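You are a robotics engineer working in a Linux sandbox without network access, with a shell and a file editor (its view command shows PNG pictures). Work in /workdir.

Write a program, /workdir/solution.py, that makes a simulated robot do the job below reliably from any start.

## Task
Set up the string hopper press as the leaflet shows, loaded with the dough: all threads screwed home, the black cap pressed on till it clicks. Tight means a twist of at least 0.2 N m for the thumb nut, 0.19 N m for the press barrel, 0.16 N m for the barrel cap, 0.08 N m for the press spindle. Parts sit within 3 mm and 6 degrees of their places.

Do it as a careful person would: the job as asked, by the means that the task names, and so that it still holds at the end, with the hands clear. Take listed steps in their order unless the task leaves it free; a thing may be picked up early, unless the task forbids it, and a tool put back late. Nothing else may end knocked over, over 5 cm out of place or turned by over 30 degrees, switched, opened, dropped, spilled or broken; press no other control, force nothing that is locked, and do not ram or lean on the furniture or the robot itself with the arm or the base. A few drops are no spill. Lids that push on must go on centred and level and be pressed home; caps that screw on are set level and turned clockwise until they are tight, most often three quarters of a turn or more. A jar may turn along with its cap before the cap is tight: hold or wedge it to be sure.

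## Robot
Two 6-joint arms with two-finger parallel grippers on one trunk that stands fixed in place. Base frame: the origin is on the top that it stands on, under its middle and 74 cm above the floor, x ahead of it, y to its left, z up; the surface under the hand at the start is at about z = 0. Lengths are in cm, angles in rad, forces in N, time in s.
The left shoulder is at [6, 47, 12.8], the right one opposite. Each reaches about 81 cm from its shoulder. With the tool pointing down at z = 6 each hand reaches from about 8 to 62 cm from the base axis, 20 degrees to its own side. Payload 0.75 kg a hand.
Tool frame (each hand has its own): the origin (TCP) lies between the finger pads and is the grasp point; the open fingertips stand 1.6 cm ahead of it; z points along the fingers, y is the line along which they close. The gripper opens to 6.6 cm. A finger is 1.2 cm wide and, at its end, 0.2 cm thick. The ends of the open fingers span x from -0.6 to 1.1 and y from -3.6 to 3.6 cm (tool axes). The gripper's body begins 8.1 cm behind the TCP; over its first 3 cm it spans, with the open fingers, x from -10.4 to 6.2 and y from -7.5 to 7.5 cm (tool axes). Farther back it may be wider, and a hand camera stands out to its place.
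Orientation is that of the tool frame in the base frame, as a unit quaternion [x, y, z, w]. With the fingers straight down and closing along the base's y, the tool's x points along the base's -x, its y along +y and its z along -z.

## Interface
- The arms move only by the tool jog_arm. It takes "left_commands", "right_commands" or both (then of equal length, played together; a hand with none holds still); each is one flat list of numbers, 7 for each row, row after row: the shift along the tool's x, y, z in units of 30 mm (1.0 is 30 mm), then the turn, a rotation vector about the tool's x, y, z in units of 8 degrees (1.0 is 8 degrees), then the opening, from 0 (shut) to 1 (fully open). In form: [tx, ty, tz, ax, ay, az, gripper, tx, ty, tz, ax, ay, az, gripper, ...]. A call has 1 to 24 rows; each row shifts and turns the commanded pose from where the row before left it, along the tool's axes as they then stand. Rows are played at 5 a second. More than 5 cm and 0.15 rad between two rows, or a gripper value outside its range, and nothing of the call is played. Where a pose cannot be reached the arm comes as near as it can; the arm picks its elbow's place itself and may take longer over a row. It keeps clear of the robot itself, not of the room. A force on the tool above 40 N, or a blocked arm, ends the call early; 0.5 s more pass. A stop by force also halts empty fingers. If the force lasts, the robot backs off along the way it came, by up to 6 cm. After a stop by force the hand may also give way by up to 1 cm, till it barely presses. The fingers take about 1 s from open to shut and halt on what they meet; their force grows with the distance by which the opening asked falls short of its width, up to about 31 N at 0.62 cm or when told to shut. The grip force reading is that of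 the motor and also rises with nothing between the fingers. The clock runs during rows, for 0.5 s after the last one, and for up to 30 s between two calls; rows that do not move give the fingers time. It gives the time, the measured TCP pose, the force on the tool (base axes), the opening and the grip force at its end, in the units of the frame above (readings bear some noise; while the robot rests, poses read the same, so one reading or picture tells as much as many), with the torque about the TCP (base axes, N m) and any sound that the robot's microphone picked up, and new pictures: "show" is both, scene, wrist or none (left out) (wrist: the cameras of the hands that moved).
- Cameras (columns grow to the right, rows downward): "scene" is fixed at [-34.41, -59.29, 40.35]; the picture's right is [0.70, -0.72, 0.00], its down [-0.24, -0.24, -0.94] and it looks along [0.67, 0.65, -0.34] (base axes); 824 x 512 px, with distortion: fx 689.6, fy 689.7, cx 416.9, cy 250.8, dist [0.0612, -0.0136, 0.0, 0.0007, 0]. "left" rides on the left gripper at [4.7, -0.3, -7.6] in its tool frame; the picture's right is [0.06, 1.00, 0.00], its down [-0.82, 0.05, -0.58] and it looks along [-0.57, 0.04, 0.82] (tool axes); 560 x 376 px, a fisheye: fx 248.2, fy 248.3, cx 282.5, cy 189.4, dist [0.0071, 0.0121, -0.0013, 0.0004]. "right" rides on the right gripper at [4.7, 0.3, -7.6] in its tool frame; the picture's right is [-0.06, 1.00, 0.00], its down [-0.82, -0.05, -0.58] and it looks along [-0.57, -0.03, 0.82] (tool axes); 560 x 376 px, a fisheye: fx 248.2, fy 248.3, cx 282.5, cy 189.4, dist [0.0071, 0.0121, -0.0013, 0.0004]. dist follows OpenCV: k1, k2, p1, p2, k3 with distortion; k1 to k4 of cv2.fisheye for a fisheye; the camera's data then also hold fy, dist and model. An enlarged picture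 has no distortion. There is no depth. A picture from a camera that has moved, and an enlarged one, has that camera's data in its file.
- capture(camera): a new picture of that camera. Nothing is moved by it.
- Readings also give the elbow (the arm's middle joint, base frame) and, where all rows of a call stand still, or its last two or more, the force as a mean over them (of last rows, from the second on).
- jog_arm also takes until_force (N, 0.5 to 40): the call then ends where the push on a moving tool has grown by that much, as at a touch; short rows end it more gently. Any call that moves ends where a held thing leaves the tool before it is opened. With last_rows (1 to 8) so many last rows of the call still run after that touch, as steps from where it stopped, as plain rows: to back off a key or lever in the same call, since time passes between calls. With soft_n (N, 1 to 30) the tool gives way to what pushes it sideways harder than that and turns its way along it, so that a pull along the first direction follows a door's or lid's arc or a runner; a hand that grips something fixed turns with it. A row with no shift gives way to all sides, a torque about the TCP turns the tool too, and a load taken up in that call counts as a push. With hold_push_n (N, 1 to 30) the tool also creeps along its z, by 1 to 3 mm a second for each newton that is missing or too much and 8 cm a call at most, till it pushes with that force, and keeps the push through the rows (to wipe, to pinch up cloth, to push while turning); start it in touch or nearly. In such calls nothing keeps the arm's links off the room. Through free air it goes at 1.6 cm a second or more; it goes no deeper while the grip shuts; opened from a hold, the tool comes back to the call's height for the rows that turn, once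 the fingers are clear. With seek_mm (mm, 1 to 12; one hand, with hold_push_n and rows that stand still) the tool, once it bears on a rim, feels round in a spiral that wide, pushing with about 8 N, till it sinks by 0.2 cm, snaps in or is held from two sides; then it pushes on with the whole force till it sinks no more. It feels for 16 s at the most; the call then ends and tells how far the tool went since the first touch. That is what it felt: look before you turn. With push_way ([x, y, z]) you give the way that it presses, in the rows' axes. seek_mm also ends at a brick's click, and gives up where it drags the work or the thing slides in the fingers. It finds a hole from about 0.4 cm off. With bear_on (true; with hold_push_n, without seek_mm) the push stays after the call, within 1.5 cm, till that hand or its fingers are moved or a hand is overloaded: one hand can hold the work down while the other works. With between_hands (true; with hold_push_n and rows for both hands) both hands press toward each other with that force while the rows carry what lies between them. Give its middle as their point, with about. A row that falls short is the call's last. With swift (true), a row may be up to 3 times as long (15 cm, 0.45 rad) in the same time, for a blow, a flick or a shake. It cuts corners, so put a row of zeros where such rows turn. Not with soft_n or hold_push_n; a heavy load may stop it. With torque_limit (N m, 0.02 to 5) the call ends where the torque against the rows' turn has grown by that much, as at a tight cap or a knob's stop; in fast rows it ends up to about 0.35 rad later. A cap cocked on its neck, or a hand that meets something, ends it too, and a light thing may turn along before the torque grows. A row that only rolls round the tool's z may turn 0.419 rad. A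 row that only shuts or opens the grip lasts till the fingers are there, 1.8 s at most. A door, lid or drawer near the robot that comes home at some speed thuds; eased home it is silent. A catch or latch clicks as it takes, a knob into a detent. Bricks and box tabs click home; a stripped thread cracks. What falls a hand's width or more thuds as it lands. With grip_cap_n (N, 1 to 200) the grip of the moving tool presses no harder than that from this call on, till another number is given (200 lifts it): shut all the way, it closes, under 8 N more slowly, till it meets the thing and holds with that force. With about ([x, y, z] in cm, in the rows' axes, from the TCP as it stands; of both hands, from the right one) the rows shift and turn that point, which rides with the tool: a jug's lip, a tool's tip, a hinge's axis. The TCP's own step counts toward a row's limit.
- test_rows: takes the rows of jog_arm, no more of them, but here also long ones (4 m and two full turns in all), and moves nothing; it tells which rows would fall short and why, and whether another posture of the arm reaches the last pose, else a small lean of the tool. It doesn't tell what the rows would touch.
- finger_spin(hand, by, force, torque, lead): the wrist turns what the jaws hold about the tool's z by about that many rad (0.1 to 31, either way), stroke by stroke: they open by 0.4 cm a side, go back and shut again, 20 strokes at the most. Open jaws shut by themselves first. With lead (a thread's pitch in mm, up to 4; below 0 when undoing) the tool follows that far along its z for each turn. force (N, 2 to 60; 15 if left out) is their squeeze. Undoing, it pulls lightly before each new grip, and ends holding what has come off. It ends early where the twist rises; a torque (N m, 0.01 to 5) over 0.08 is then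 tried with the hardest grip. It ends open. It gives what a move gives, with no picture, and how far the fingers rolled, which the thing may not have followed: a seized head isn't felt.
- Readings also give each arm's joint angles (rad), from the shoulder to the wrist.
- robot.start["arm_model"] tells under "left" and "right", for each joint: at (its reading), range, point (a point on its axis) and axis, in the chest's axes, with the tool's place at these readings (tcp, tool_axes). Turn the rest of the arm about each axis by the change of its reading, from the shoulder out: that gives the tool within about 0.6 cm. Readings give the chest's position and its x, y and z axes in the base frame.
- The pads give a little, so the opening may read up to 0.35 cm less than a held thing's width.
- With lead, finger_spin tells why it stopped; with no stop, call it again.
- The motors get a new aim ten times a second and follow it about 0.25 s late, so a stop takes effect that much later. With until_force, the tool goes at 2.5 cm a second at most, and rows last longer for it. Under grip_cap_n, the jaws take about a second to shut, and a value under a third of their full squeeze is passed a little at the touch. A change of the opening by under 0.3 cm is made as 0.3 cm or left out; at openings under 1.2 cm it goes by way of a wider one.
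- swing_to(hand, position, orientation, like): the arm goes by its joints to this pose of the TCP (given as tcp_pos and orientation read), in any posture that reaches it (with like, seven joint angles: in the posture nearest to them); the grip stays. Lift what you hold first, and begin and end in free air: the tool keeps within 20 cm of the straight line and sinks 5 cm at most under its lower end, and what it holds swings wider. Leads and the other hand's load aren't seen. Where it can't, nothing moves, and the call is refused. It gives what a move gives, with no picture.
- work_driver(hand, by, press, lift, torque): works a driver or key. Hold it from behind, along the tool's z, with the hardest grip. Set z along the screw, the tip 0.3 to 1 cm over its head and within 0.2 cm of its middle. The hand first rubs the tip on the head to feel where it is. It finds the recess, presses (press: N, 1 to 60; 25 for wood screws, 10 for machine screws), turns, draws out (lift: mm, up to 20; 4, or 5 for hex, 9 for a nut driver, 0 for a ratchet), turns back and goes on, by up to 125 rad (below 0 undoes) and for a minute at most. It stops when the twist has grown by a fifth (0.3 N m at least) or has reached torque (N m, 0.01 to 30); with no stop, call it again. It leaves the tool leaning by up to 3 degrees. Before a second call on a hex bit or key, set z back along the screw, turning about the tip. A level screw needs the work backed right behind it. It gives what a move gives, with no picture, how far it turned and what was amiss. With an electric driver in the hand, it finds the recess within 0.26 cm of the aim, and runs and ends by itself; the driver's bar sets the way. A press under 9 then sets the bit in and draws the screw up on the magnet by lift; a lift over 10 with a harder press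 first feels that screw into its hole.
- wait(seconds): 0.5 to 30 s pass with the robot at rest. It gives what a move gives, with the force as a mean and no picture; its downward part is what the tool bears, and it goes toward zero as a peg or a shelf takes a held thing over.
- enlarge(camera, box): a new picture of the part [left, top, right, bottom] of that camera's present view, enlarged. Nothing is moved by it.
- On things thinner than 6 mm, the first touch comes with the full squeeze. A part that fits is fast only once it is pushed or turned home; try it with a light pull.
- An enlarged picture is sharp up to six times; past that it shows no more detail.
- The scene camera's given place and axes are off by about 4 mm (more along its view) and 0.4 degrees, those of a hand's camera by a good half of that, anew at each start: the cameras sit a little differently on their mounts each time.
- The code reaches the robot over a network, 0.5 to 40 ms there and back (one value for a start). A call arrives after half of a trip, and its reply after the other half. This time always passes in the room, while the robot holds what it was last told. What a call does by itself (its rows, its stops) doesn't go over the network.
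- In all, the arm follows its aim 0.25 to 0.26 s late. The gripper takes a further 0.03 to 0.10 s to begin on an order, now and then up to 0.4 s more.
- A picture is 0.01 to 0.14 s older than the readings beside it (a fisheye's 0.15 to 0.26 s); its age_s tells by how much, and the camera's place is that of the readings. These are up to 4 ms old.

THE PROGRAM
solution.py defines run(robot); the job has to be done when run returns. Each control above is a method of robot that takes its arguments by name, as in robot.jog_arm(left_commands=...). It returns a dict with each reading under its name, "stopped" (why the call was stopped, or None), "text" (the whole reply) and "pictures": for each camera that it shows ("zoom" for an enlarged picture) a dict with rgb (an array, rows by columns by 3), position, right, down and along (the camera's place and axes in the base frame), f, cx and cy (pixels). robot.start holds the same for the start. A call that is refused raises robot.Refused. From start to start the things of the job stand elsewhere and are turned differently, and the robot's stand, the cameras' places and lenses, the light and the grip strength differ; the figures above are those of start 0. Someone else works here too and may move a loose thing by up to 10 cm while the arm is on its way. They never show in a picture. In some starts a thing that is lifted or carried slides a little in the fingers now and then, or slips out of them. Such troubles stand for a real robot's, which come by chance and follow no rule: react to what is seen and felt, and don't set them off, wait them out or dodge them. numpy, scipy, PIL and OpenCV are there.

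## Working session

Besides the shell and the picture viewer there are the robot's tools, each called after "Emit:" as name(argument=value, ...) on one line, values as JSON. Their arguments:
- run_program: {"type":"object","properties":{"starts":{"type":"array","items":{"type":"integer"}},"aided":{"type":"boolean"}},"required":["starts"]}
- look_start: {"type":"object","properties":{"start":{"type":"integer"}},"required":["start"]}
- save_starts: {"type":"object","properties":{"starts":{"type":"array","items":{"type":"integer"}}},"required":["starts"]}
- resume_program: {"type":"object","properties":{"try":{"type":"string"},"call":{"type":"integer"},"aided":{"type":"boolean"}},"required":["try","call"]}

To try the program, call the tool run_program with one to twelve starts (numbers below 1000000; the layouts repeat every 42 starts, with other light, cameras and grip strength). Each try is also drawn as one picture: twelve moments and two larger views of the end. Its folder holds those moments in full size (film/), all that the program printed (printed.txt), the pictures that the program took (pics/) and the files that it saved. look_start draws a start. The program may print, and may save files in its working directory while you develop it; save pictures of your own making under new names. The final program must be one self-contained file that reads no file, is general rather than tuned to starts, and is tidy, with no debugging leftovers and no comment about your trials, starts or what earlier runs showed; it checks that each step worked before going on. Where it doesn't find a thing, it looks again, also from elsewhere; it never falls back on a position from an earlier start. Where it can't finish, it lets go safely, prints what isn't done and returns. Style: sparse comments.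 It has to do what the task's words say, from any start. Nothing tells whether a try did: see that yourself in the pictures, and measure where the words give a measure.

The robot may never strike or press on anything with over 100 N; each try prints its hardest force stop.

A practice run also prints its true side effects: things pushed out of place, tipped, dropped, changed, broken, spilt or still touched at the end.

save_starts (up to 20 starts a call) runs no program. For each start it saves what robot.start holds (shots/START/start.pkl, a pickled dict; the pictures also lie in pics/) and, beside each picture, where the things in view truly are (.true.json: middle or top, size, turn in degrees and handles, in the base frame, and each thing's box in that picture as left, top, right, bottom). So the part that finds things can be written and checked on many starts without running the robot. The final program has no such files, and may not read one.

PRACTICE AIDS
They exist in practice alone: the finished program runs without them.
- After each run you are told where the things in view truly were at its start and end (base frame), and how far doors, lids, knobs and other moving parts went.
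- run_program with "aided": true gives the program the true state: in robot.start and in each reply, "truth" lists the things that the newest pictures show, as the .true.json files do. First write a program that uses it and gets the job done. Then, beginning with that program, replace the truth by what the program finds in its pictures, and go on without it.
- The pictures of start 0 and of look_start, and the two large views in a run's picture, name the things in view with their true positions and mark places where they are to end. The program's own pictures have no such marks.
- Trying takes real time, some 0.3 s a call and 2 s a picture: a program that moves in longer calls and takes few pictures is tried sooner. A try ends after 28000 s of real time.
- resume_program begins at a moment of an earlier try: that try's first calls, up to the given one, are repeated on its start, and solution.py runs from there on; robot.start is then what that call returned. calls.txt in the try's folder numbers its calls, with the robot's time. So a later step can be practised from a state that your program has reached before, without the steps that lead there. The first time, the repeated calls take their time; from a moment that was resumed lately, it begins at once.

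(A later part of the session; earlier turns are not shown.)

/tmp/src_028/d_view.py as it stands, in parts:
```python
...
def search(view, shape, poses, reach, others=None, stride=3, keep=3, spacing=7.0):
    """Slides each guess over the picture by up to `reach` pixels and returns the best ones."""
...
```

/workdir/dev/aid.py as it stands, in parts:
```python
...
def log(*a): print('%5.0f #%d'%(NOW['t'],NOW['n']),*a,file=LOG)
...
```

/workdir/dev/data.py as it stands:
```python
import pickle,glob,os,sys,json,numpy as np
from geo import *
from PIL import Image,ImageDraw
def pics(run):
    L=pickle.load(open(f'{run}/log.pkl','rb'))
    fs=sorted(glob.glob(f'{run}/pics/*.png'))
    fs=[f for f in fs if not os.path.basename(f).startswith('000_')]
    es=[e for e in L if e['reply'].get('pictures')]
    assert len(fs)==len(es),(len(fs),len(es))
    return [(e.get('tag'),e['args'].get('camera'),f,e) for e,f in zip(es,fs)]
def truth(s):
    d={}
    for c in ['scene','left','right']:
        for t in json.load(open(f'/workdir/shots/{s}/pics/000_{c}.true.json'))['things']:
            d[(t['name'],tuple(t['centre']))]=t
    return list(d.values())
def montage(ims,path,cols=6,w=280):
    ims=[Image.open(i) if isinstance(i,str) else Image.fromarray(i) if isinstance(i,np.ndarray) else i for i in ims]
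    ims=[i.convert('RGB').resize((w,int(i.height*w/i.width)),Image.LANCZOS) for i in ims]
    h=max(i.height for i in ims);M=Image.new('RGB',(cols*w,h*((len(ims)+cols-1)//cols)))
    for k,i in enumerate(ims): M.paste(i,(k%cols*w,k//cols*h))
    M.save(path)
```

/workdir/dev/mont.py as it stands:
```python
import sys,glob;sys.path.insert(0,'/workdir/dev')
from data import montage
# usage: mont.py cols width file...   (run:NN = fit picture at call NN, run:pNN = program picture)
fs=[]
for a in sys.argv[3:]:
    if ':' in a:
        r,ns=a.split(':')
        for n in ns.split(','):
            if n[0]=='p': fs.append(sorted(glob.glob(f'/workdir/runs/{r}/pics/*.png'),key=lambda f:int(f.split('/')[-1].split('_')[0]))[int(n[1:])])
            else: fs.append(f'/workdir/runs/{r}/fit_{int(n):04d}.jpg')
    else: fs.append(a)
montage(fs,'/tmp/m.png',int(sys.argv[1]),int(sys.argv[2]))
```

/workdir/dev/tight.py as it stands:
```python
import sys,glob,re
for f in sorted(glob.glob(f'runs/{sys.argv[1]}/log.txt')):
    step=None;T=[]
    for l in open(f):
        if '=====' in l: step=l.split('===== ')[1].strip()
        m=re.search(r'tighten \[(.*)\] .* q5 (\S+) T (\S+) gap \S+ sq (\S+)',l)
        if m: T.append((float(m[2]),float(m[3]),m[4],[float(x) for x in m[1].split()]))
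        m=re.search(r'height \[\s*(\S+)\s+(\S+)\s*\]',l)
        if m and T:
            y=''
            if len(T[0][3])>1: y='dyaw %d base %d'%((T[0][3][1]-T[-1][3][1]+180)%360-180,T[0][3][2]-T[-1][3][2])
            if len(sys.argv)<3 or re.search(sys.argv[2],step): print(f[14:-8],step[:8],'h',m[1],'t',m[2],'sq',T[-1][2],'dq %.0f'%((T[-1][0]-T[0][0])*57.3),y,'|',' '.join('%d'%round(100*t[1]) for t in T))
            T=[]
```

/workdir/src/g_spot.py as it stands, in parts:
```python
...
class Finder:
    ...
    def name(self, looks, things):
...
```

```bash
cd /workdir && python dev/mont.py 2 700 031_start3:1098,1106,1252,1283
```

```text
(no output)
```

View /tmp/m.png

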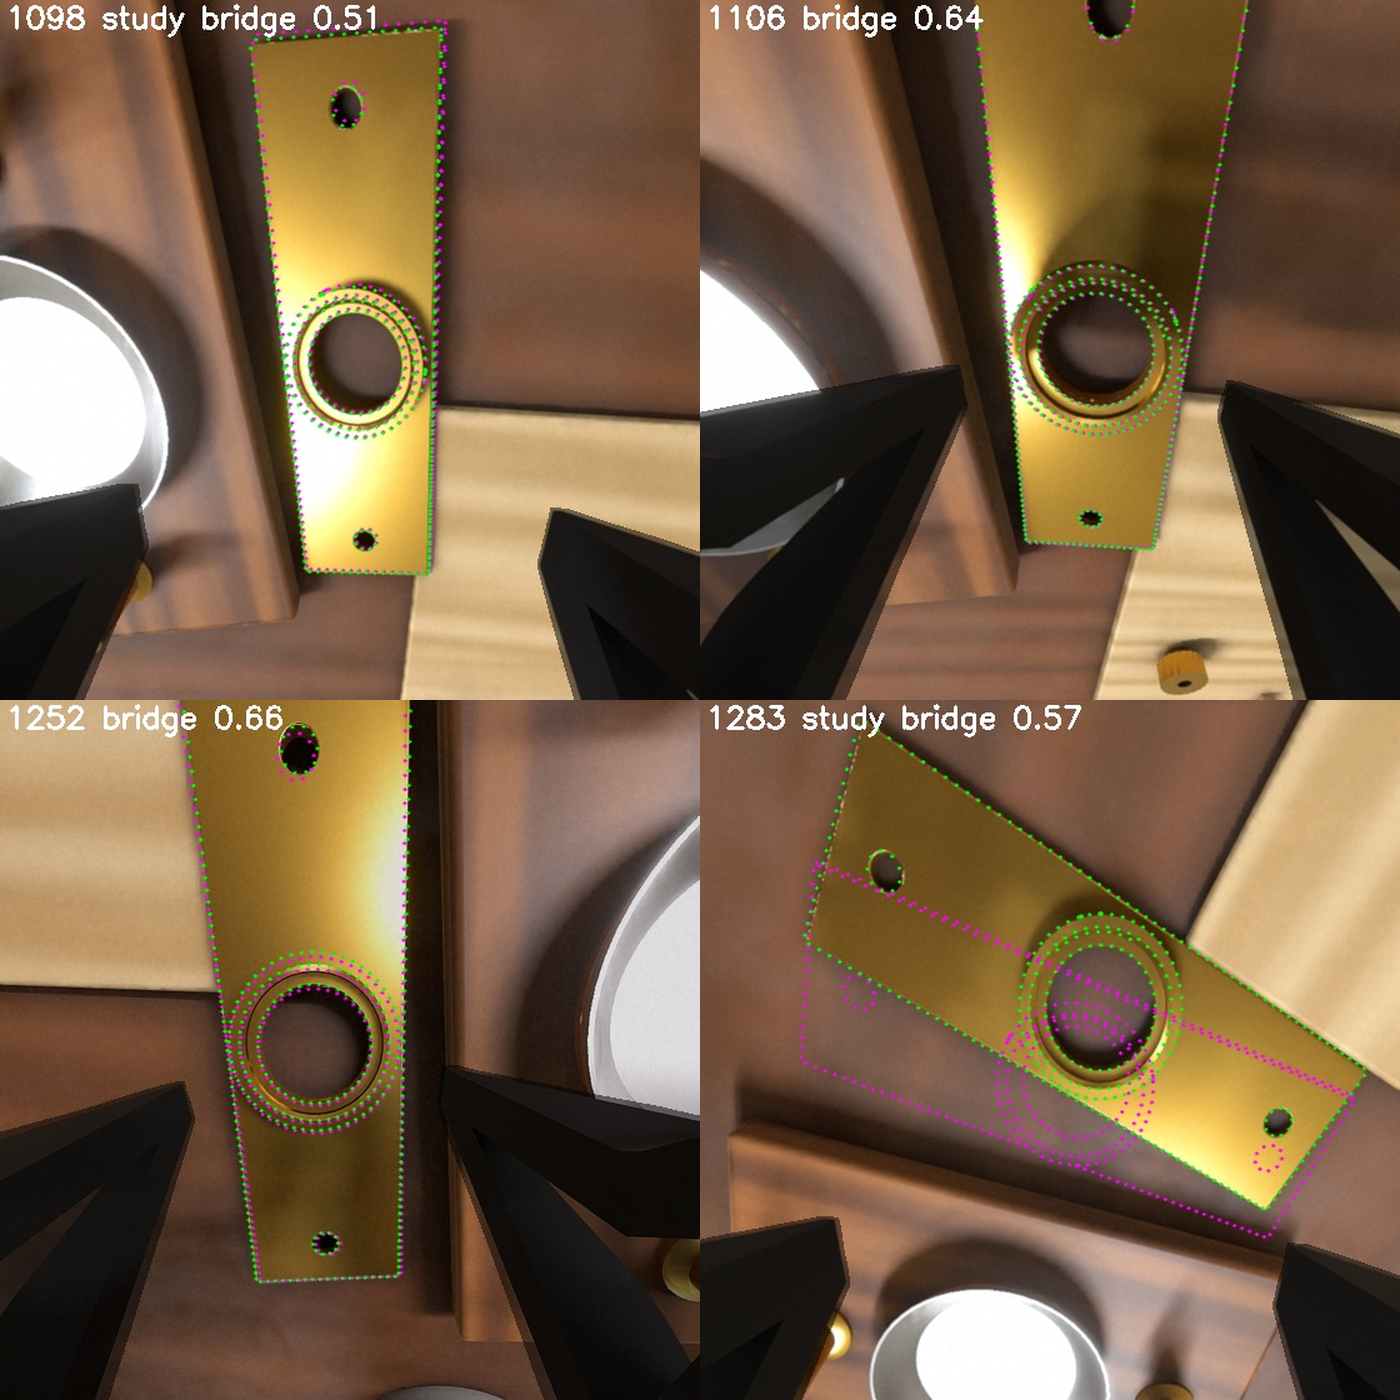

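```bash
cd /workdir && cat dev/aid.py dev/drop.py dev/cfg.py; for r in 031_start2 031_start3 031_start8 031_start13; do grep -n -B12 -A8 "tighten.*gap 2.2" runs/$r/log.txt | cut -c1-170 | head -60; done
```

```text
# ---- development aids (never part of the final file)
import pickle, time, sys, traceback, resource
KINDS={"steel saucer":"saucer","press bridge":"bridge","steel disc":"steel disc","star disc":"star disc","ribbon disc":"ribbon disc","noodle disc":"noodle disc",
 "dough roll":"dough","press piston":"piston","hand wheel":"wheel","thumb nut":"nut","press barrel":"barrel","barrel cap":"cap","press spindle":"spindle","wheel cap":"black cap","press base":"base"}
LOG=open('log.txt','w',buffering=1);np.set_printoptions(precision=2,suppress=True,linewidth=250)
NOW=dict(t=0,n=0,job=None);TRUTH={};DUMP=True
def log(*a): print('%5.0f #%d'%(NOW['t'],NOW['n']),*a,file=LOG)
def take_truth(T):
    for t in T or []:
        k=KINDS.get(t['name'])
        if k=='nut':
            L=TRUTH.setdefault(k,[]);d=[norm(np.subtract(u['centre'],t['centre'])) for u in L]
            if len(L)<2 and min(d+[9])>1: L.append(t)
            else: L[int(np.argmin(d))]=t
        elif k: TRUTH[k]=[t]
def versus(kind,pose):
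    if kind not in TRUTH: return ''
    m=carry(pose,SHAPES[kind].middle if kind!='base' else (0,0,4.5));t=min(TRUTH[kind],key=lambda t:norm(m-t['centre']))
    y=''
    if (kind in FOLDS or kind=='base') and t['tilt']<3: y=' dyaw %.0f'%wrap(np.arctan2(pose[1,0],pose[0,0])/DEG-t['yaw'],360/FOLDS.get(kind,1))
    return 'ERR %s tilt %.0f/%d%s'%(m-t['centre'],tilt(pose)/DEG,t['tilt'],y)
_call=Arm.call
def _logged(self,name,**k):
    r=_call(self,name,**k);NOW['n']+=1;NOW['t']=r.get('time_s',NOW['t']);take_truth(r.get('truth'))
    t=r['text']
    if NOW['t']-NOW.setdefault('t0',NOW['t'])>CAP: raise RuntimeError('time cap')
    if name=='test_rows': NOW['tests']=NOW.get('tests',0)+1
    if r['stopped'] and 'torque grew' not in r['stopped'] or 'as far as' in t or 'heard' in t: log('  !!',(r['stopped'] or '')[:90],[l for l in t.split('\n') if l.startswith('heard') or 'as far' in l])
    return r
Arm.call=_logged
def dstr(A,B,axes=None):
    d=difference(A,B);R=np.eye(3) if axes is None else axes[:3,:3];return '%s %s'%(d[:3]@R,(d[3:]@R/DEG).round(1))
def bare_view(v):
    d=dict(v.__dict__);d['arm']=v.arm.hand;return d
def note(what,arm,*a):
    if what=='found':
        for kind,pose,value in a[0]: log('found',kind,'%.2f'%value,carry(pose,SHAPES[kind].middle).round(),versus(kind,pose))
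        if DUMP and a[1]:
            room=NOW['job'].room;W={id(p.wide):bare_view(p.wide) for p,_ in a[1]}
            pickle.dump(dict(anchor=room.anchor,boards=room.boards,base=room.base,truth=TRUTH,lost=[t.kind for t in NOW['job'].finder.lost()]+[k for k,_,_ in a[0]],wides=W,
               looks=[(id(p.wide),tuple(p)[1:],bare_view(v)) for p,v in a[1]]),open('looks_%04d.pkl'%NOW['n'],'wb'))
        log('looks',len(a[1]),'cpu %.0f'%time.process_time())
    elif what=='TROUBLE': log('TROUBLE',a[0][:110])
    elif what in('relay','verify'): log(what,arm.hand[0],*a)
    elif isinstance(a[0],Fit):
        kind=what.replace('rummage ','').replace('study ','').replace('seat ','').replace('first ','').replace('second ','');kind='base' if kind in('station','study') else kind
        log(what,arm.hand[0],'%.2f n%d'%(a[0].score,a[0].count),dstr(a[0].pose,a[1],arm.tool() if what.startswith('held') else None),versus(kind,a[0].pose))
        if len(a)>2:
            im=a[2].rgb.copy();im[a[2].free==0]//=2
            for P,c in((a[1],(255,0,255)),(a[0].pose,(0,255,0))):
                for u in outline(a[2],a[3],P,7.,*a[4:5])[1]: cv2.circle(im,tuple(int(x*16) for x in u),14,c,-1,cv2.LINE_AA,4)
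            cv2.putText(im,'%d %s %.2f'%(NOW['n'],what,a[0].score),(4,22),0,.8,(255,255,255),2)
            f='fit_%04d.jpg'%NOW['n'];cv2.imwrite(f.replace('.jpg','b.jpg') if os.path.exists(f) else f,im[...,::-1])
            if DUMP and what!='mate': pickle.dump(dict(what=what,pose=a[0].pose,guess=a[1],tool=arm.tool(),truth=TRUTH.get(kind),view=bare_view(a[2]),views=[bare_view(v) for v in a[5]] if len(a)>5 else None),open('fit_%04d.pkl'%NOW['n'],'wb'))
    elif not isinstance(a[0],np.ndarray): log(what,np.array(a,float),'z %.2f q5 %.2f T %.2f gap %.2f sq %.0f'%(arm.tool()[2,3],arm.q[5],arm.twist,arm.gap,arm.squeeze),arm.force.round())
    else: log(what,arm.hand[0],'off',dstr(arm.tool(),a[0]),'gap %.2f sq %.1f F'%(arm.gap,arm.squeeze),arm.force.round(),*a[1:])
class Proxy:
    def __init__(s,r,start=None): s.r=r;s.Refused=r.Refused;s.start=start or r.start
    def __getattr__(s,n): return getattr(s.r,n)
def save(job,tag):
    S=dict(n=NOW['n'],base=job.room.base,anchor=job.room.anchor,boards=job.room.boards,things={n:{k:v for k,v in t.__dict__.items() if k not in('shape','grip','leads')} for n,t in job.room.things.items()},
      arms=[dict(bracket=a.bracket,faults=a.faults,aim=a.aim,drift=a.drift,synced=a.synced,opening=a.opening,load=a.load and a.load.name,q=a.q,gap=a.gap) for a in job.arms],start=job.first)
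    pickle.dump(S,open('state_%s.pkl'%tag.replace(' ','_'),'wb'));log('SAVED',tag,'tests',NOW.get('tests'),'cpu %.0f rss %d'%(time.process_time(),resource.getrusage(0).ru_maxrss/1e3))
def restore(robot,run,tag):
    S=pickle.load(open(f'/workdir/runs/{run}/state_{tag.replace(" ","_")}.pkl','rb'))
    job=Job(Proxy(robot,S['start']));job.first=S['start'];room=job.room;room.base,room.anchor,room.unseen=S['base'],S['anchor'],[];room.boards=S.get('boards',[S['anchor']]*2);NOW['n']=S['n']
    for n,d in S['things'].items(): room.things[n].__dict__.update(d)
    for a,d in zip(job.arms,S['arms']):
        a.__dict__.update(d);a.load=room.things.get(d['load'])
        if type(robot).__name__=='Fake': robot.k[a.hand].q=a.q;robot.put(a.hand,a.bare(a.aim)[0]);robot.state[a.hand+'_finger_gap']=a.gap
        else: a.read(robot.start)
    return job
CAP=2700;RESUME=None;UNTIL=None;SKIP=()
def run(robot):
    try:
        take_truth(robot.start.get('truth'));names=[s.name for s in STEPS]
        if RESUME:
            NOW['job']=job=restore(robot,*RESUME)
            for n in names[:names.index(RESUME[1]) if RESUME[1]!='base' else 0]: t=job.room.things[n];t.done=t.handled=True
        else:
            NOW['job']=job=Job(robot);job.first=dict(robot.start)
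            job.persist(job.get_bearings, 3)
            log('anchor',job.room.anchor[:2,3],'yaw %.1f'%(job.room.anchor[1,0]/DEG),'bridge',[t['centre'] for t in TRUTH.get('bridge',[])],'lost',[t.name for t in job.finder.lost()]);save(job,'base')
        for n in SKIP: job.room.things[n].done=True
        if UNTIL=='base': return
        try:
            if not RESUME or RESUME[1]=='base': job.persist(lambda: bring_base(job.room,job.eyes), 4)
            for _ in range(3*len(STEPS)):
                if not job.left() or job.left()[0].name==UNTIL: break
                name=job.left()[0].name;log('=====',name);save(job,name)
                job.persist(job.advance,14)
            log('DONE')
        except Trouble as e: log('GAVE UP',e);print('gave up',job.left()[0].name)
        job.finish()
    except Exception: log(traceback.format_exc());print('crash')
CALLS=[]
_send=Arm.call
def _rec(self,name,**k):
    aim=self.aim;r=_send(self,name,**k)
    if name in('jog_arm','swing_to'): CALLS.append((NOW['n'],self.hand,sys._getframe(2).f_code.co_name,aim,self.q,self.force,self.drift.copy(),self.gap))
    return r
Arm.call=_rec
_save=save
def save(job,tag): _save(job,tag);pickle.dump(CALLS,open('calls.pkl','wb'))
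_holds=Hands.holds
def _hl(s,arm,grip):
    ok=_holds(s,arm,grip)
    if not ok and DUMP:
        cv2.imwrite('fit_%04d.jpg'%(NOW['n']+1),arm.picture(around(arm.tool()[:3,3],4)).rgb[...,::-1]);log('not held: gap',arm.gap)
    return ok
Hands.holds=_hl
_note0=note
def note(what,arm,*a):
    if what=='tighten' and DUMP and TRUTH:
        arm.picture();t=min(TRUTH[arm.load.kind],key=lambda t:norm(arm.tool()[:3,3]-t['centre']));a+=(t['yaw'],TRUTH['base'][0]['yaw'])
    _note0(what,arm,*a)
# practice only: let go of a part on purpose, to try the recovery
DROPS={}
def _let_fall(arm,stage):
    L=DROPS.get(arm.load.name) if arm.load else None
    if L and L[0]==stage:
        L.pop(0);t=arm.load;log('>>>>> DROP',t.name,stage,'at',carry(arm.tool()@t.in_hand,t.shape.middle),'base',NOW['job'].room.base[:2,3])
        arm.grip(min(t.grip.width+0.8,WIDEST),200,2);arm.grip(0,t.grip.force,2);arm.slipped=True;arm.picture()
        log('>>>>> NOW',[(u['centre'],u['tilt']) for u in TRUTH.get(t.kind,[])])
        raise Trouble('left the tool (on purpose)')
_station=Eyes.station
def _st(s,arm,*a,**k):
    if sys._getframe(1).f_code.co_name=='line_up': _let_fall(arm,'out')
    return _station(s,arm,*a,**k)
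Eyes.station=_st
_lower=Hands.lower
def _lo(s,arm,*a,**k):
    if sys._getframe(1).f_code.co_name=='line_up': _let_fall(arm,'over')
    return _lower(s,arm,*a,**k)
Hands.lower=_lo
_follow=Arm.follow
def _fo(s,path,*a,**k):
    if s.load and sys._getframe(2).f_code.co_name=='line_up' and sys._getframe(1).f_code.co_name=='travel':
        L=DROPS.get(s.load.name)
        if L and not isinstance(L[0],str):
            P=np.array([s.q]+list(path));c=np.r_[0,np.cumsum(norm(np.diff(P,axis=0)*LEVERS,axis=1))];x=L[0]*c[-1]
            _follow(s,list(P[1:][c[1:]<x])+[np.array([np.interp(x,c,j) for j in P.T])],*a,**k);_let_fall(s,L[0])
    return _follow(s,path,*a,**k)
Arm.follow=_fo
_rum=Finder.rummage
def _ru(s,thing,centre):
    t=time.process_time();r=_rum(s,thing,centre);log('rummaged',thing.name,len(r),'cpu %.0f'%(time.process_time()-t),[(u['centre'],u['tilt']) for u in TRUTH.get(thing.kind,[])]);return r
Finder.rummage=_ru
CAP=4200
PLANS=[([32.98, 12.92, 21.87], {'star disc': ['out'], 'saucer': ['out'], 'first nut': ['out'], 'barrel': [0.8], 'spindle': ['out']}), ([28.99, 0.02, 21.77], {'ribbon disc': [0.85], 'bridge': ['out'], 'steel disc': [0.9], 'piston': ['out'], 'wheel': ['out']}), ([34.81, 6.85, 21.81], {'noodle disc': ['over'], 'second nut': ['over'], 'dough': [0.8], 'cap': ['out'], 'black cap': ['out']}), ([39.64, 47.06, 26.02], {'saucer': [0.7], 'bridge': ['over'], 'dough': ['over'], 'piston': ['over'], 'cap': [0.85], 'black cap': ['over']})]
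_run=run
def run(robot):
    DROPS.update(min(PLANS,key=lambda p:norm(np.subtract(p[0],robot.start['left_tcp_pos'])))[1]);log(DROPS);_run(robot)
383- 1377 #1603 centred l off [ 0.02 -0.04  0.03] [-0.6  0.1  0.2] gap 4.03 sq 0.0 F [ 1. -4. -2.]
384- 1382 #1607 stroke [0.] z 9.30 q5 -0.01 T 0.05 gap 2.65 sq 23 [-2.  3.  4.]
385- 1385 #1609 stroke [1.] z 9.17 q5 0.99 T -0.05 gap 2.56 sq 22 [-2. 10.  0.]
386- 1387 #1612 tighten [  1.  46. -82.] z 9.20 q5 0.98 T 0.15 gap 2.52 sq 23 [ 1.  3. -8.]
387- 1387 #1614 tighten [  2.  46. -82.] z 9.21 q5 1.01 T 0.19 gap 2.50 sq 24 [ 0.  3. -8.]
388- 1388 #1616 tighten [  3.  46. -82.] z 9.22 q5 1.03 T 0.20 gap 2.48 sq 23 [ 1.  5. -7.]
389- 1389 #1618 tighten [  4.  46. -82.] z 9.23 q5 1.06 T 0.03 gap 2.46 sq 23 [ 0. 10. -9.]
390- 1390 #1620 tighten [  5.  46. -82.] z 9.24 q5 1.09 T -0.06 gap 2.39 sq 23 [ 3.  3. -8.]
391- 1390 #1622 tighten [  6.  46. -82.] z 9.24 q5 1.11 T 0.00 gap 2.37 sq 24 [ 3.  2. -7.]
392- 1391 #1624 tighten [  7.  46. -82.] z 9.24 q5 1.14 T 0.03 gap 2.35 sq 23 [ 3.  2. -6.]
393- 1392 #1626 tighten [  8.  46. -82.] z 9.24 q5 1.16 T 0.09 gap 2.33 sq 23 [ 2.  2. -7.]
394- 1392 #1628 tighten [  9.  46. -82.] z 9.24 q5 1.18 T -0.01 gap 2.31 sq 23 [ 4. -0. -6.]
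395: 1393 #1630 tighten [ 10.  47. -81.] z 9.23 q5 1.21 T 0.13 gap 2.29 sq 23 [  1.   6. -10.]
396: 1394 #1632 tighten [ 11.  46. -82.] z 9.24 q5 1.22 T 0.22 gap 2.27 sq 23 [ 4.  0. -6.]
397: 1395 #1634 tighten [ 12.  46. -82.] z 9.24 q5 1.24 T 0.33 gap 2.27 sq 23 [  1.   6. -11.]
398: 1396 #1636 tighten [ 13.  46. -81.] z 9.25 q5 1.27 T 0.15 gap 2.25 sq 23 [-0.  8. -9.]
399: 1396 #1638 tighten [ 14.  46. -81.] z 9.28 q5 1.30 T 0.13 gap 2.23 sq 23 [  2.   6. -10.]
400- 1398 #1639   !! stopped in row 1 (left hand): the held thing left the tool; the commanded pose is now the  []
401- 1398 #1640 tighten [ 15.  48. -80.] z 9.31 q5 1.34 T 0.00 gap 0.00 sq 16 [-1.  1.  2.]
402- 1398 #1642 tighten [ 16.  48. -80.] z 9.31 q5 1.36 T 0.03 gap 0.00 sq 16 [ 0. -1.  0.]
403- 1399 #1644 tighten [ 17.  48. -80.] z 9.31 q5 1.39 T 0.00 gap 0.00 sq 16 [ 0. -0.  0.]
404- 1400 #1646 tighten [ 18.  48. -80.] z 9.31 q5 1.41 T 0.03 gap 0.00 sq 16 [-0. -0.  0.]
405- 1401 #1648 tighten [ 19.  48. -80.] z 9.31 q5 1.43 T 0.02 gap 0.00 sq 16 [-0.  2. -0.]
406- 1401 #1650 tighten [ 20.  48. -80.] z 9.31 q5 1.46 T 0.06 gap 0.00 sq 17 [ 1. -0.  0.]
407- 1402 #1652 tighten [ 21.  48. -80.] z 9.31 q5 1.48 T 0.05 gap 0.00 sq 17 [-1.  2. -1.]
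```

```bash
cd /workdir && grep -l "T 0.15 gap 2.52 sq 23" runs/031*/log.txt; f=$(grep -l "T 0.15 gap 2.52 sq 23" runs/031*/log.txt); sed -n '345,384p;408,440p' $f | cut -c1-190; python dev/tight.py '028*' | head -60
```

```text
runs/031_start2/log.txt
 1262 #1508 held first nut l 0.36 n131 [ 0.01 -0.   -0.01] [-0.1 -0.2  0.1] 
 1262 #1508 held first nut l 0.37 n130 [-0.01  0.01  0.02] [-1.  -0.6  0. ] 
 1262 #1508 hover l off [-0.01 -0.    0.09] [-0.   0.1  0. ] gap 2.65 sq 23.0 F [-1. -1.  2.]
 1264 #1509 dip l off [ 0.04 -0.03  0.26] [0.2 0.2 0.1] gap 2.65 sq 22.2 F [ 0. -0.  4.] 0.5
 1268 #1513 hover l off [ 0.04  0.   -0.06] [-0.2  0.5  0.1] gap 2.65 sq 23.7 F [ 0. -3. -3.]
 1270 #1514 dip l off [ 0.11 -0.05  0.14] [-0.1  0.5  0.1] gap 2.65 sq 22.8 F [-1.  0.  2.] 0.5
 1271 #1515 sink l off [ 0.05 -0.03  0.  ] [0.  0.1 0.1] gap 2.65 sq 23.2 F [ 0. -2.  4.] 0.05
 1272 #1517 held first nut l 0.34 n131 [0.   0.   0.02] [-0.6  0.7  0.2] 
 1272 #1517 held first nut l 0.34 n131 [-0.01  0.02  0.04] [-1.7  0.   0.2] 
 1276 #1519 stroke [0.] z 10.05 q5 0.13 T 0.03 gap 2.65 sq 23 [ 3. -9.  8.]
 1280 #1521 stroke [0.] z 9.91 q5 2.85 T 0.01 gap 2.65 sq 23 [-3.  3. 10.]
 1280 #1521 height [0.52 0.86] z 9.91 q5 2.85 T 0.01 gap 2.65 sq 23 [-3.  3. 10.]
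 1286 #1527 regrip l 0.29 n408 [ 0.06 -0.01  0.21] [-0. -0.  0.] 
 1290 #1531 centred l off [-0.02 -0.03  0.  ] [-0.4  0.   0.6] gap 4.05 sq 0.1 F [ 0. -4. -1.]
 1295 #1535 stroke [0.] z 9.97 q5 -0.01 T 0.03 gap 2.65 sq 23 [ 1. -2.  9.]
 1299 #1537 stroke [0.] z 9.88 q5 2.84 T -0.04 gap 2.65 sq 23 [ 1. -3.  8.]
 1299 #1537 height [0.56 1.77] z 9.88 q5 2.84 T -0.04 gap 2.65 sq 23 [ 1. -3.  8.]
 1305 #1543 regrip l 0.33 n406 [-0.04  0.01  0.02] [-0.1 -0.  -0. ] 
 1307 #1545 centred l off [ 0.   -0.03  0.14] [-0.1  0.3  0.2] gap 4.03 sq 0.1 F [-5.  7. -0.]
 1312 #1549 stroke [0.] z 9.94 q5 -0.02 T 0.05 gap 2.65 sq 23 [-2.  5.  4.]
 1316 #1551 stroke [0.] z 9.87 q5 2.84 T 0.01 gap 2.65 sq 23 [ 0. -0.  6.]
 1316 #1551 height [0.41 2.67] z 9.87 q5 2.84 T 0.01 gap 2.65 sq 23 [ 0. -0.  6.]
 1322 #1557 regrip l 0.35 n404 [-0.02  0.02 -0.05] [0. 0. 0.] 
 1324 #1559 centred l off [-0.05 -0.03  0.04] [-0.1 -0.  -0.2] gap 4.03 sq 0.0 F [ 0.  2. -0.]
 1329 #1563 stroke [0.] z 9.62 q5 -0.01 T 0.00 gap 2.65 sq 23 [0. 0. 2.]
 1333 #1565 stroke [0.] z 9.54 q5 2.84 T 0.04 gap 2.65 sq 22 [1. 0. 6.]
 1333 #1565 height [0.19 3.58] z 9.54 q5 2.84 T 0.04 gap 2.65 sq 22 [1. 0. 6.]
 1339 #1571 regrip l 0.32 n407 [-0.03  0.03  0.16] [ 0. -0.  0.] 
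 1340 #1572 centred l off [0.02 0.05 0.01] [-0.2 -0.1  0. ] gap 4.03 sq 0.1 F [-3.  7. -3.]
 1345 #1576 stroke [0.] z 9.62 q5 -0.00 T 0.05 gap 2.67 sq 23 [-2.  0.  3.]
 1349 #1578 stroke [0.] z 9.56 q5 2.85 T 0.06 gap 2.65 sq 23 [ 1. -1.  8.]
 1349 #1578 height [0.21 4.48] z 9.56 q5 2.85 T 0.06 gap 2.65 sq 23 [ 1. -1.  8.]
 1355 #1584 regrip l 0.33 n404 [-0.03  0.02  0.03] [-0. -0. -0.] 
 1359 #1589 centred l off [0.04 0.05 0.05] [-0.   0.2 -0. ] gap 4.03 sq 0.0 F [ 1. -0. -0.]
 1366 #1593 stroke [0.] z 9.50 q5 -0.01 T 0.02 gap 2.67 sq 23 [-1. -1.  0.]
 1369 #1595 stroke [0.] z 9.40 q5 2.83 T 0.07 gap 2.65 sq 23 [-2.  3.  7.]
 1369 #1595 height [0.04 5.39] z 9.40 q5 2.83 T 0.07 gap 2.65 sq 23 [-2.  3.  7.]
 1375 #1601 regrip l 0.32 n404 [-0.06  0.03  0.05] [-0.  0. -0.] 
 1377 #1603 centred l off [ 0.02 -0.04  0.03] [-0.6  0.1  0.2] gap 4.03 sq 0.0 F [ 1. -4. -2.]
 1382 #1607 stroke [0.] z 9.30 q5 -0.01 T 0.05 gap 2.65 sq 23 [-2.  3.  4.]
 1403 #1654 tighten [ 22.  48. -80.] z 9.32 q5 1.51 T 0.04 gap 0.00 sq 17 [1. 1. 0.]
 1404 #1656 tighten [ 23.  48. -80.] z 9.31 q5 1.53 T 0.01 gap 0.00 sq 16 [ 1.  1. -0.]
 1404 #1658 tighten [ 24.  48. -80.] z 9.31 q5 1.55 T 0.03 gap 0.00 sq 16 [1. 2. 0.]
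 1405 #1660 tighten [ 25.  48. -80.] z 9.31 q5 1.59 T 0.03 gap 0.00 sq 16 [ 0.  1. -1.]
 1406 #1662 tighten [ 26.  48. -80.] z 9.31 q5 1.60 T 0.07 gap 0.00 sq 17 [2. 0. 0.]
 1407 #1663 height [-0.02  6.  ] z 9.31 q5 1.60 T 0.04 gap 0.00 sq 16 [ 2. -0.  1.]
 1413 #1670 regrip l 0.07 n371 [ 0.32 -0.03 -0.07] [0. 0. 0.] 
 1413 #1670 TROUBLE the first nut is not seen between the fingers
 1415 #1672 station l 0.17 n450 [ 1.62 -0.96 -0.12] [ 0.1  0.5 -0.5] ERR [-0.74  1.61 -0.27] tilt 0/0 dyaw 10
 1415 #1672 TROUBLE the base is not where it was
 1420 #1676 base l 0.46 n648 [13.69  9.84 -0.21] [-0.3  0.9 32.4] ERR [-0.62  0.45 -0.21] tilt 1/0 dyaw 0
 1428 #1679 base l 0.44 n711 [13.86  9.94 -0.08] [ 0.2 -0.5 32.9] ERR [-0.54  0.49 -0.08] tilt 1/0 dyaw 1
 1436 #1682 base l 0.46 n648 [13.79  9.79 -0.21] [-0.4  0.4 32.8] ERR [-0.56  0.4  -0.21] tilt 1/0 dyaw 1
 1448 #1687 station l 0.50 n420 [ 0.05 -0.1  -0.04] [-0.4  0.3  0.4] ERR [-0.47  0.42 -0.12] tilt 0/0 dyaw 1
 1448 #1688 mate l 0.66 n209 [-0.01  0.09  0.12] [ 0.1  0.  -0.5] 
 1448 #1688 seat first nut l 0.35 n228 [ 0.06 -0.07 -0.13] [0.7 0.5 0. ] ERR [-0.01  0.44 -0.04] tilt 1/0
 1454 #1691 station l 0.41 n684 [-0.03 -0.09 -0.11] [-0.1  0.3  0. ] ERR [-0.56  0.46 -0.13] tilt 0/0 dyaw 1
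 1454 #1692 mate l 0.52 n519 [ 0.07 -0.04 -0.09] [-0.1 -0.   0.3] 
 1454 #1692 seat first nut l 0.43 n223 [ 0.03 -0.05  0.04] [ 0.  -0.6 -1.7] ERR [ 0.02  0.35 -0.09] tilt 0/0
 1460 #1695 station l 0.39 n655 [-0.09  0.08  0.06] [-0.2 -0.1 -0.5] ERR [-0.54  0.5  -0.15] tilt 0/0 dyaw 1
 1460 #1696 mate l 0.46 n777 [-0.05 -0.    0.08] [-0.2  0.2  0.6] 
 1460 #1696 seat first nut l 0.29 n188 [ 0.06 -0.09 -0.03] [ 0.3  0.4 -1.7] ERR [-0.03  0.39 -0.05] tilt 1/0
 1460 #1696 verify l [0.22 0.28 0.19 0.  ] [ 0.08  0.07 -0.13]
 1460 #1696 verify l [0.11 0.09 0.13 0.  ] [0.05 0.02 0.04]
 1460 #1696 verify l [0.23 0.08 0.12 0.  ] [ 0.1   0.07 -0.03]
 1460 #1696 verify l [0.11 0.09 0.13 0.  ] [0.05 0.02 0.04]
 1466 #1700 station l 0.41 n601 [-0.   -0.01 -0.13] [ 0.4  0.  -0.5] ERR [-0.53  0.41 -0.17] tilt 0/0 dyaw 1
 1469 #1704 regrip l 0.26 n402 [0.01 0.   0.07] [-0.  0. -0.] 
 1478 #1712 centred l off [-0.04 -0.05 -0.09] [ 0.1  0.1 -0. ] gap 4.09 sq 0.1 F [  5. -10.   1.]
 1482 #1716 stroke [1.] z 9.13 q5 -2.78 T -0.17 gap 2.73 sq 22 [0. 0. 0.]
 1483 #1719 tighten [  1.  35. -93.] z 9.14 q5 -2.79 T 0.10 gap 2.71 sq 23 [ 2. -2. -8.]
 1484 #1721 tighten [  2.  35. -93.] z 9.14 q5 -2.77 T 0.20 gap 2.71 sq 24 [-2.  2. -8.]
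 1485 #1723 tighten [  3.  35. -93.] z 9.16 q5 -2.74 T 0.19 gap 2.73 sq 23 [ -2.   0. -10.]
1 first nu h -0.04 t 6.04 sq 33 dq 21 dyaw 18 base 0 | 13 9 10 13 18 19 16 17 19 23 23 26 25 30 29 30
1 first nu h -0.05 t 6.04 sq 33 dq 2 dyaw 2 base 0 | 24 45 44
1 second n h 0.11 t 6.09 sq 33 dq 3 dyaw 2 base 0 | 21 38 44 48
1 barrel h 0.13 t 2.95 sq 30 dq 21 dyaw 13 base 1 | 14 24 22 29 26 31 29 31 33 39 34 36 29 26 22 42
1 cap h -0.15 t 2.93 sq 33 dq 19 dyaw 18 base 0 | 16 24 24 26 27 33 35 35 35 24 35 32 36 34 43
1 spindle h 0.18 t 5.01 sq 34 dq 13 dyaw 13 base 0 | 11 18 17 15 18 20 16 23 22 20 30
20 first nu h 0.08 t 6.09 sq 23 dq 21 dyaw 3 base 0 | 9 24 25 33 43 41 32 40 31 34 33 35 33 29 27 25
20 second n h 0.32 t 6.07 sq 23 dq 21 dyaw 10 base 0 | 15 26 26 25 33 37 35 35 42 40 40 37 38 35 31 34
20 barrel h 0.29 t 3. sq 22 dq 21 dyaw 9 base 0 | 17 30 27 31 32 30 28 26 24 17 13 23 37 36 38 40
20 cap h 0.2 t 3.05 sq 23 dq 16 dyaw 14 base 0 | 12 27 28 27 30 28 33 31 35 35 34 39 37
20 spindle h 0.22 t 5.06 sq 23 dq 5 dyaw 5 base 0 | 12 20 19 16 37
22 first nu h 0.06 t 6. sq 34 dq 22 dyaw 0 base 0 | 23 28 36 34 32 36 27 28 20 15 19 15 12 13 8 0
22 second n h 0.06 t 5.96 sq 34 dq 8 dyaw 1 base 0 | -2 9 19 22 23 37 43 48
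22 barrel h 0.38 t 2.95 sq 31 dq 21 dyaw 11 base 0 | 16 16 20 20 28 28 21 27 24 12 12 16 32 28 31 35
22 cap h -0.08 t 3.02 sq 34 dq 19 dyaw 17 base 0 | 11 21 24 29 27 29 31 32 28 35 34 38 34 38 38
22 spindle h 0.23 t 5.02 sq 32 dq 9 dyaw 9 base 0 | 12 22 18 21 16 19 26 35
23 first nu h 0.07 t 5.97 sq 30 dq 21 dyaw 10 base 0 | 16 24 26 25 25 25 32 34 34 32 33 42 26 36 33 31
23 second n h 0.18 t 6.01 sq 30 dq 21 dyaw 2 base 0 | 7 13 13 21 29 30 32 41 38 32 32 30 34 30 17 10
23 barrel h 0.24 t 2.99 sq 28 dq 20 dyaw 19 base 1 | 10 12 19 18 22 17 25 29 26 26 29 29 37 36 39 39
23 cap h 0.01 t 2.97 sq 30 dq 21 dyaw 17 base 0 | 14 24 27 21 29 27 26 30 30 30 33 35 35 34 35 40
23 spindle h 0.28 t 5.06 sq 30 dq 21 dyaw 12 base 0 | 14 15 15 17 17 19 14 17 19 19 15 17 13 16 3 9
24 first nu h 0.02 t 5.99 sq 33 dq 10 dyaw 2 base 0 | -4 12 22 24 32 32 41 45 46
24 second n h 0.08 t 6.02 sq 33 dq 9 dyaw 0 base 0 | 10 26 30 43 41 41 46 44
24 barrel h 0.17 t 2.95 sq 33 dq 18 dyaw 18 base 0 | 17 23 29 25 30 29 31 38 39 39 42 37 43 39 51
24 cap h 0.12 t 3.02 sq 34 dq 15 dyaw 13 base 0 | 15 21 28 30 31 34 32 32 35 34 34 38 39
24 spindle h 0.09 t 4.99 sq 33 dq 18 dyaw 16 base 0 | 13 15 14 19 13 21 19 20 17 24 22 21 25 26
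25 first nu h 0. t 5.99 sq 33 dq 21 dyaw 3 base 0 | 4 21 21 25 26 26 31 34 36 33 34 3 24 44 23 25
25 second n h 0.07 t 5.98 sq 33 dq 10 dyaw 0 base 0 | -3 12 17 22 27 31 35 40 50
25 barrel h 0.04 t 2.95 sq 33 dq 19 dyaw 18 base 1 | 10 29 25 28 27 31 34 34 33 41 39 40 40 42 43
25 cap h -0.03 t 2.95 sq 32 dq 19 dyaw 16 base 0 | 7 28 26 26 27 30 24 32 35 37 36 32 38 34 47
25 spindle h 0.17 t 4.96 sq 33 dq 7 dyaw 4 base 0 | 7 21 19 19 30 27
26 first nu h -0.05 t 6.03 sq 33 dq 21 dyaw 16 base 0 | 18 20 17 20 20 23 24 25 30 32 31 37 41 33 46 45
26 second n h 0.08 t 5.97 sq 33 dq 9 dyaw 7 base 0 | 8 25 31 28 35 38 48 49
26 barrel h 0.37 t 2.95 sq 31 dq 21 dyaw 12 base 0 | 12 26 27 29 28 30 33 28 32 25 17 19 29 37 38 38
26 cap h -0.12 t 2.97 sq 33 dq 21 dyaw 18 base 1 | 14 22 24 24 28 28 25 29 30 27 33 32 35 32 36 39
26 spindle h 0.09 t 4.95 sq 33 dq 5 dyaw 4 base 0 | 17 22 19 20 51
27 first nu h -0.04 t 5.99 sq 24 dq 22 dyaw 1 base 0 | 5 12 18 19 22 29 27 30 27 31 30 27 4 6 9 11
27 second n h 0.21 t 6.05 sq 24 dq 22 dyaw 1 base 0 | 22 23 25 25 25 21 18 21 15 16 15 12 7 9 1 7
27 second n h 0.3 t 6.05 sq 24 dq 22 dyaw 1 base 0 | 26 28 26 21 25 20 18 14 14 2 8 5 8 8 0 18
27 second n h 0.3 t 6.06 sq 24 dq 22 dyaw 0 base 0 | 24 21 23 23 24 17 16 13 12 8 12 2 0 4 9 14
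27 second n h 0.24 t 6.06 sq 25 dq 22 dyaw 1 base 0 | 23 29 24 19 20 18 19 20 13 13 11 9 4 2 14 7
27 second n h 0.32 t 6.07 sq 23 dq 22 dyaw 0 base 0 | 19 25 27 21 24 20 17 16 15 17 10 7 7 -6 6 15
27 second n h 0.15 t 6.08 sq 24 dq 22 dyaw 1 base 0 | 28 27 27 26 21 21 18 16 15 13 14 6 10 0 9 12
```

```bash
cd /workdir && cat dev/tight.py; python - <<'E'
import re,glob
for f in sorted(glob.glob('runs/0[23][0-9]*/log.txt')):
    if not re.search('runs/0(28|29|30|31)',f): continue
    cur=[];name='';g0=None;last=None
    for l in open(f):
        if '=====' in l: name=l.split('=====')[1].strip()
        m=re.search(r'stroke .*gap ([\d.]+)',l)
        if m: g0,last=last,float(m[1])
        m=re.search(r'tighten .*T (-?[\d.]+) gap ([\d.]+)',l)
        if m: cur.append((float(m[1]),float(m[2])))
        elif cur:
            if max(g for _,g in cur)-min(g for _,g in cur)>0.06 or (g0 and g0-cur[0][1]>0.06): print(f[5:-8],name[:8],g0,last,' '.join('%d/%d'%(t*100,round((g0-g)*100)) for t,g in cur))
            cur=[]
E
```

```text
import sys,glob,re
for f in sorted(glob.glob(f'runs/{sys.argv[1]}/log.txt')):
    step=None;T=[]
    for l in open(f):
        if '=====' in l: step=l.split('===== ')[1].strip()
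        m=re.search(r'tighten \[(.*)\] .* q5 (\S+) T (\S+) gap \S+ sq (\S+)',l)
        if m: T.append((float(m[2]),float(m[3]),m[4],[float(x) for x in m[1].split()]))
        m=re.search(r'height \[\s*(\S+)\s+(\S+)\s*\]',l)
        if m and T:
            y=''
            if len(T[0][3])>1: y='dyaw %d base %d'%((T[0][3][1]-T[-1][3][1]+180)%360-180,T[0][3][2]-T[-1][3][2])
            if len(sys.argv)<3 or re.search(sys.argv[2],step): print(f[14:-8],step[:8],'h',m[1],'t',m[2],'sq',T[-1][2],'dq %.0f'%((T[-1][0]-T[0][0])*57.3),y,'|',' '.join('%d'%round(100*t[1]) for t in T))
            T=[]
028_start20 first nu 2.72 2.66 9/7 24/6 25/7 33/6 43/6 41/6 32/4 40/4 31/2 34/2 33/0 35/0 33/0 28/0 27/0 25/0
028_start20 second n 2.65 2.65 15/0 26/0 26/0 25/0 33/0 37/0 35/0 35/-1 42/0 40/-1 40/-1 37/-3 38/-3 35/-5 31/-5 34/-7
028_start20 barrel 4.7 4.77 17/-7 30/-7 27/-7 31/-7 32/-9 30/-7 28/-7 26/-7 24/-5 17/-3 13/-2 23/0 37/0 36/0 38/0 40/0
028_start20 cap 2.56 2.45 12/11 27/11 28/11 27/11 30/11 28/11 33/11 31/11 35/11 35/11 34/11 39/11 37/11
028_start20 spindle 2.72 2.65 12/7 20/7 19/7 16/7 37/7
028_start22 barrel 4.69 4.76 16/-7 16/-7 20/-7 20/-7 28/-7 28/-7 21/-7 27/-7 24/-7 12/-3 12/-3 16/0 32/0 28/0 31/0 35/0
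028_start23 spindle 2.64 2.7 14/-6 15/-6 15/-6 17/-6 17/-6 19/-6 14/-6 17/-6 19/-6 19/-6 15/-6 17/-6 13/-3 16/-3 3/-3 9/0
028_start24 barrel 4.75 4.68 17/7 23/7 28/7 25/7 30/7 28/7 31/7 38/7 39/7 39/7 42/7 37/7 43/7 39/7 51/7
028_start25 barrel 4.76 4.68 10/8 28/8 25/8 28/8 27/8 31/8 34/8 34/8 33/8 41/8 39/8 40/8 40/8 42/8 43/8
028_start26 first nu 2.7 2.62 18/8 20/8 17/8 20/8 20/8 23/8 24/8 25/8 30/8 32/8 31/8 37/8 41/8 33/8 46/8 45/8
028_start27 second n 2.7 2.73 26/2 28/0 26/0 21/0 25/0 20/0 18/-3 14/0 14/0 2/0 8/0 5/2 8/2 8/2 0/5 18/5
028_start27 second n 2.73 2.7 24/5 21/3 23/3 23/3 24/3 17/0 16/3 13/3 12/3 8/3 12/5 2/5 0/8 4/8 9/8 14/8
028_start27 second n 2.7 2.73 23/2 28/2 24/0 19/0 20/0 18/0 19/-3 20/0 13/0 13/0 11/0 9/2 4/2 2/5 14/5 7/5
028_start27 second n 2.73 2.73 19/5 25/5 27/3 21/3 24/3 20/3 17/0 16/3 15/3 17/3 10/3 7/5 7/5 -6/8 6/8 15/8
028_start27 second n 2.73 2.73 28/5 27/5 27/3 26/3 21/3 21/3 18/0 16/0 15/3 13/3 14/3 6/3 10/5 0/8 9/8 12/8
030_start27 barrel 4.76 4.68 20/8 27/8 28/8 30/8 36/8 33/8 33/8 39/8 38/8 40/8 38/8 39/8 51/8
031_start2 first nu 2.65 2.56 15/13 19/15 20/17 3/19 -6/26 0/28 3/30 9/32 -1/34 13/36 22/38 33/38 15/40 13/42
031_start2 first nu 2.65 2.56 0/265 3/265 0/265 3/265 2/265 6/265 5/265 4/265 1/265 3/265 3/265 7/265
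031_start2 first nu 2.56 2.73 10/-15 20/-15 19/-17 19/-17 13/-15 17/-15 15/-15 15/-15 2/-11 5/-9 11/-9 13/-9 21/-9 16/-9 22/-9 24/-9 23/-9 28/-9 30/-11 25/-11 26/-13 19/-13 28/-13 26/-13 18/-13 9/-11
031_start2 first nu 2.73 2.75 20/2 23/2 21/0 22/0 18/0 22/2 14/2 12/2 8/4 11/4 -1/6 12/8 14/8 18/8 25/8 25/8 26/8 32/8 28/6 30/6 30/4 28/4 31/4 26/2 23/2 14/4
031_start2 second n 2.67 2.69 8/2 11/2 12/2 15/2 17/2 21/2 25/2 28/2 35/0 33/0 33/-2 34/-2 30/-2 32/-4 24/-4 22/-4 4/2 6/5 8/5 12/7 13/7 20/9 17/9 18/9 24/9 22/9
031_start2 cap 2.52 2.46 3/6 13/6 19/6 32/6 35/6 31/6 28/4 32/4 28/2 36/0 25/0 34/0 28/-2 31/-2 33/-2 32/-2 36/-2 15/0 17/2 20/4 22/4 17/6 24/6 19/8 25/8 27/8
031_start3 first nu 2.65 2.65 11/3 28/3 35/3 36/0 36/0 42/0 38/0 28/0 31/-4 32/-4 30/-4 28/-4 30/-4 5/-4 17/0 31/0 17/3 16/3 16/3 21/7 22/7 27/7 23/7 24/7 26/7 20/10
031_start3 second n 2.69 2.65 24/7 30/7 38/4 40/4 44/4 35/4 36/4 37/0 32/0 33/0 30/0 28/0 3/4 20/4 14/7 15/7 18/11 18/11 21/11 25/11 25/11 25/11 5/14 28/17 44/17 52/17
031_start8 first nu 2.65 2.65 5/0 10/2 15/2 16/2 30/2 32/2 38/2 40/0 47/0 36/0 43/-1 43/-1 36/-1 36/-3 31/-3 23/-3 30/-1 13/0 21/0 18/2 20/4 27/6 21/6 32/6 32/6 33/6
031_start8 second n 2.63 2.65 10/0 17/0 13/0 31/0 28/0 34/0 43/-2 40/-2 42/-2 44/-3 36/-3 35/-3 36/-5 33/-5 33/-5 32/-5 15/-3 22/-2 32/-2 40/-2 22/0 24/2 26/4 37/4 32/4 33/4
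031_start8 barrel 4.75 4.68 16/7 27/7 28/7 30/7 30/7 34/7 33/7 39/7 39/7 42/7 41/7 42/7 40/7 69/7
```

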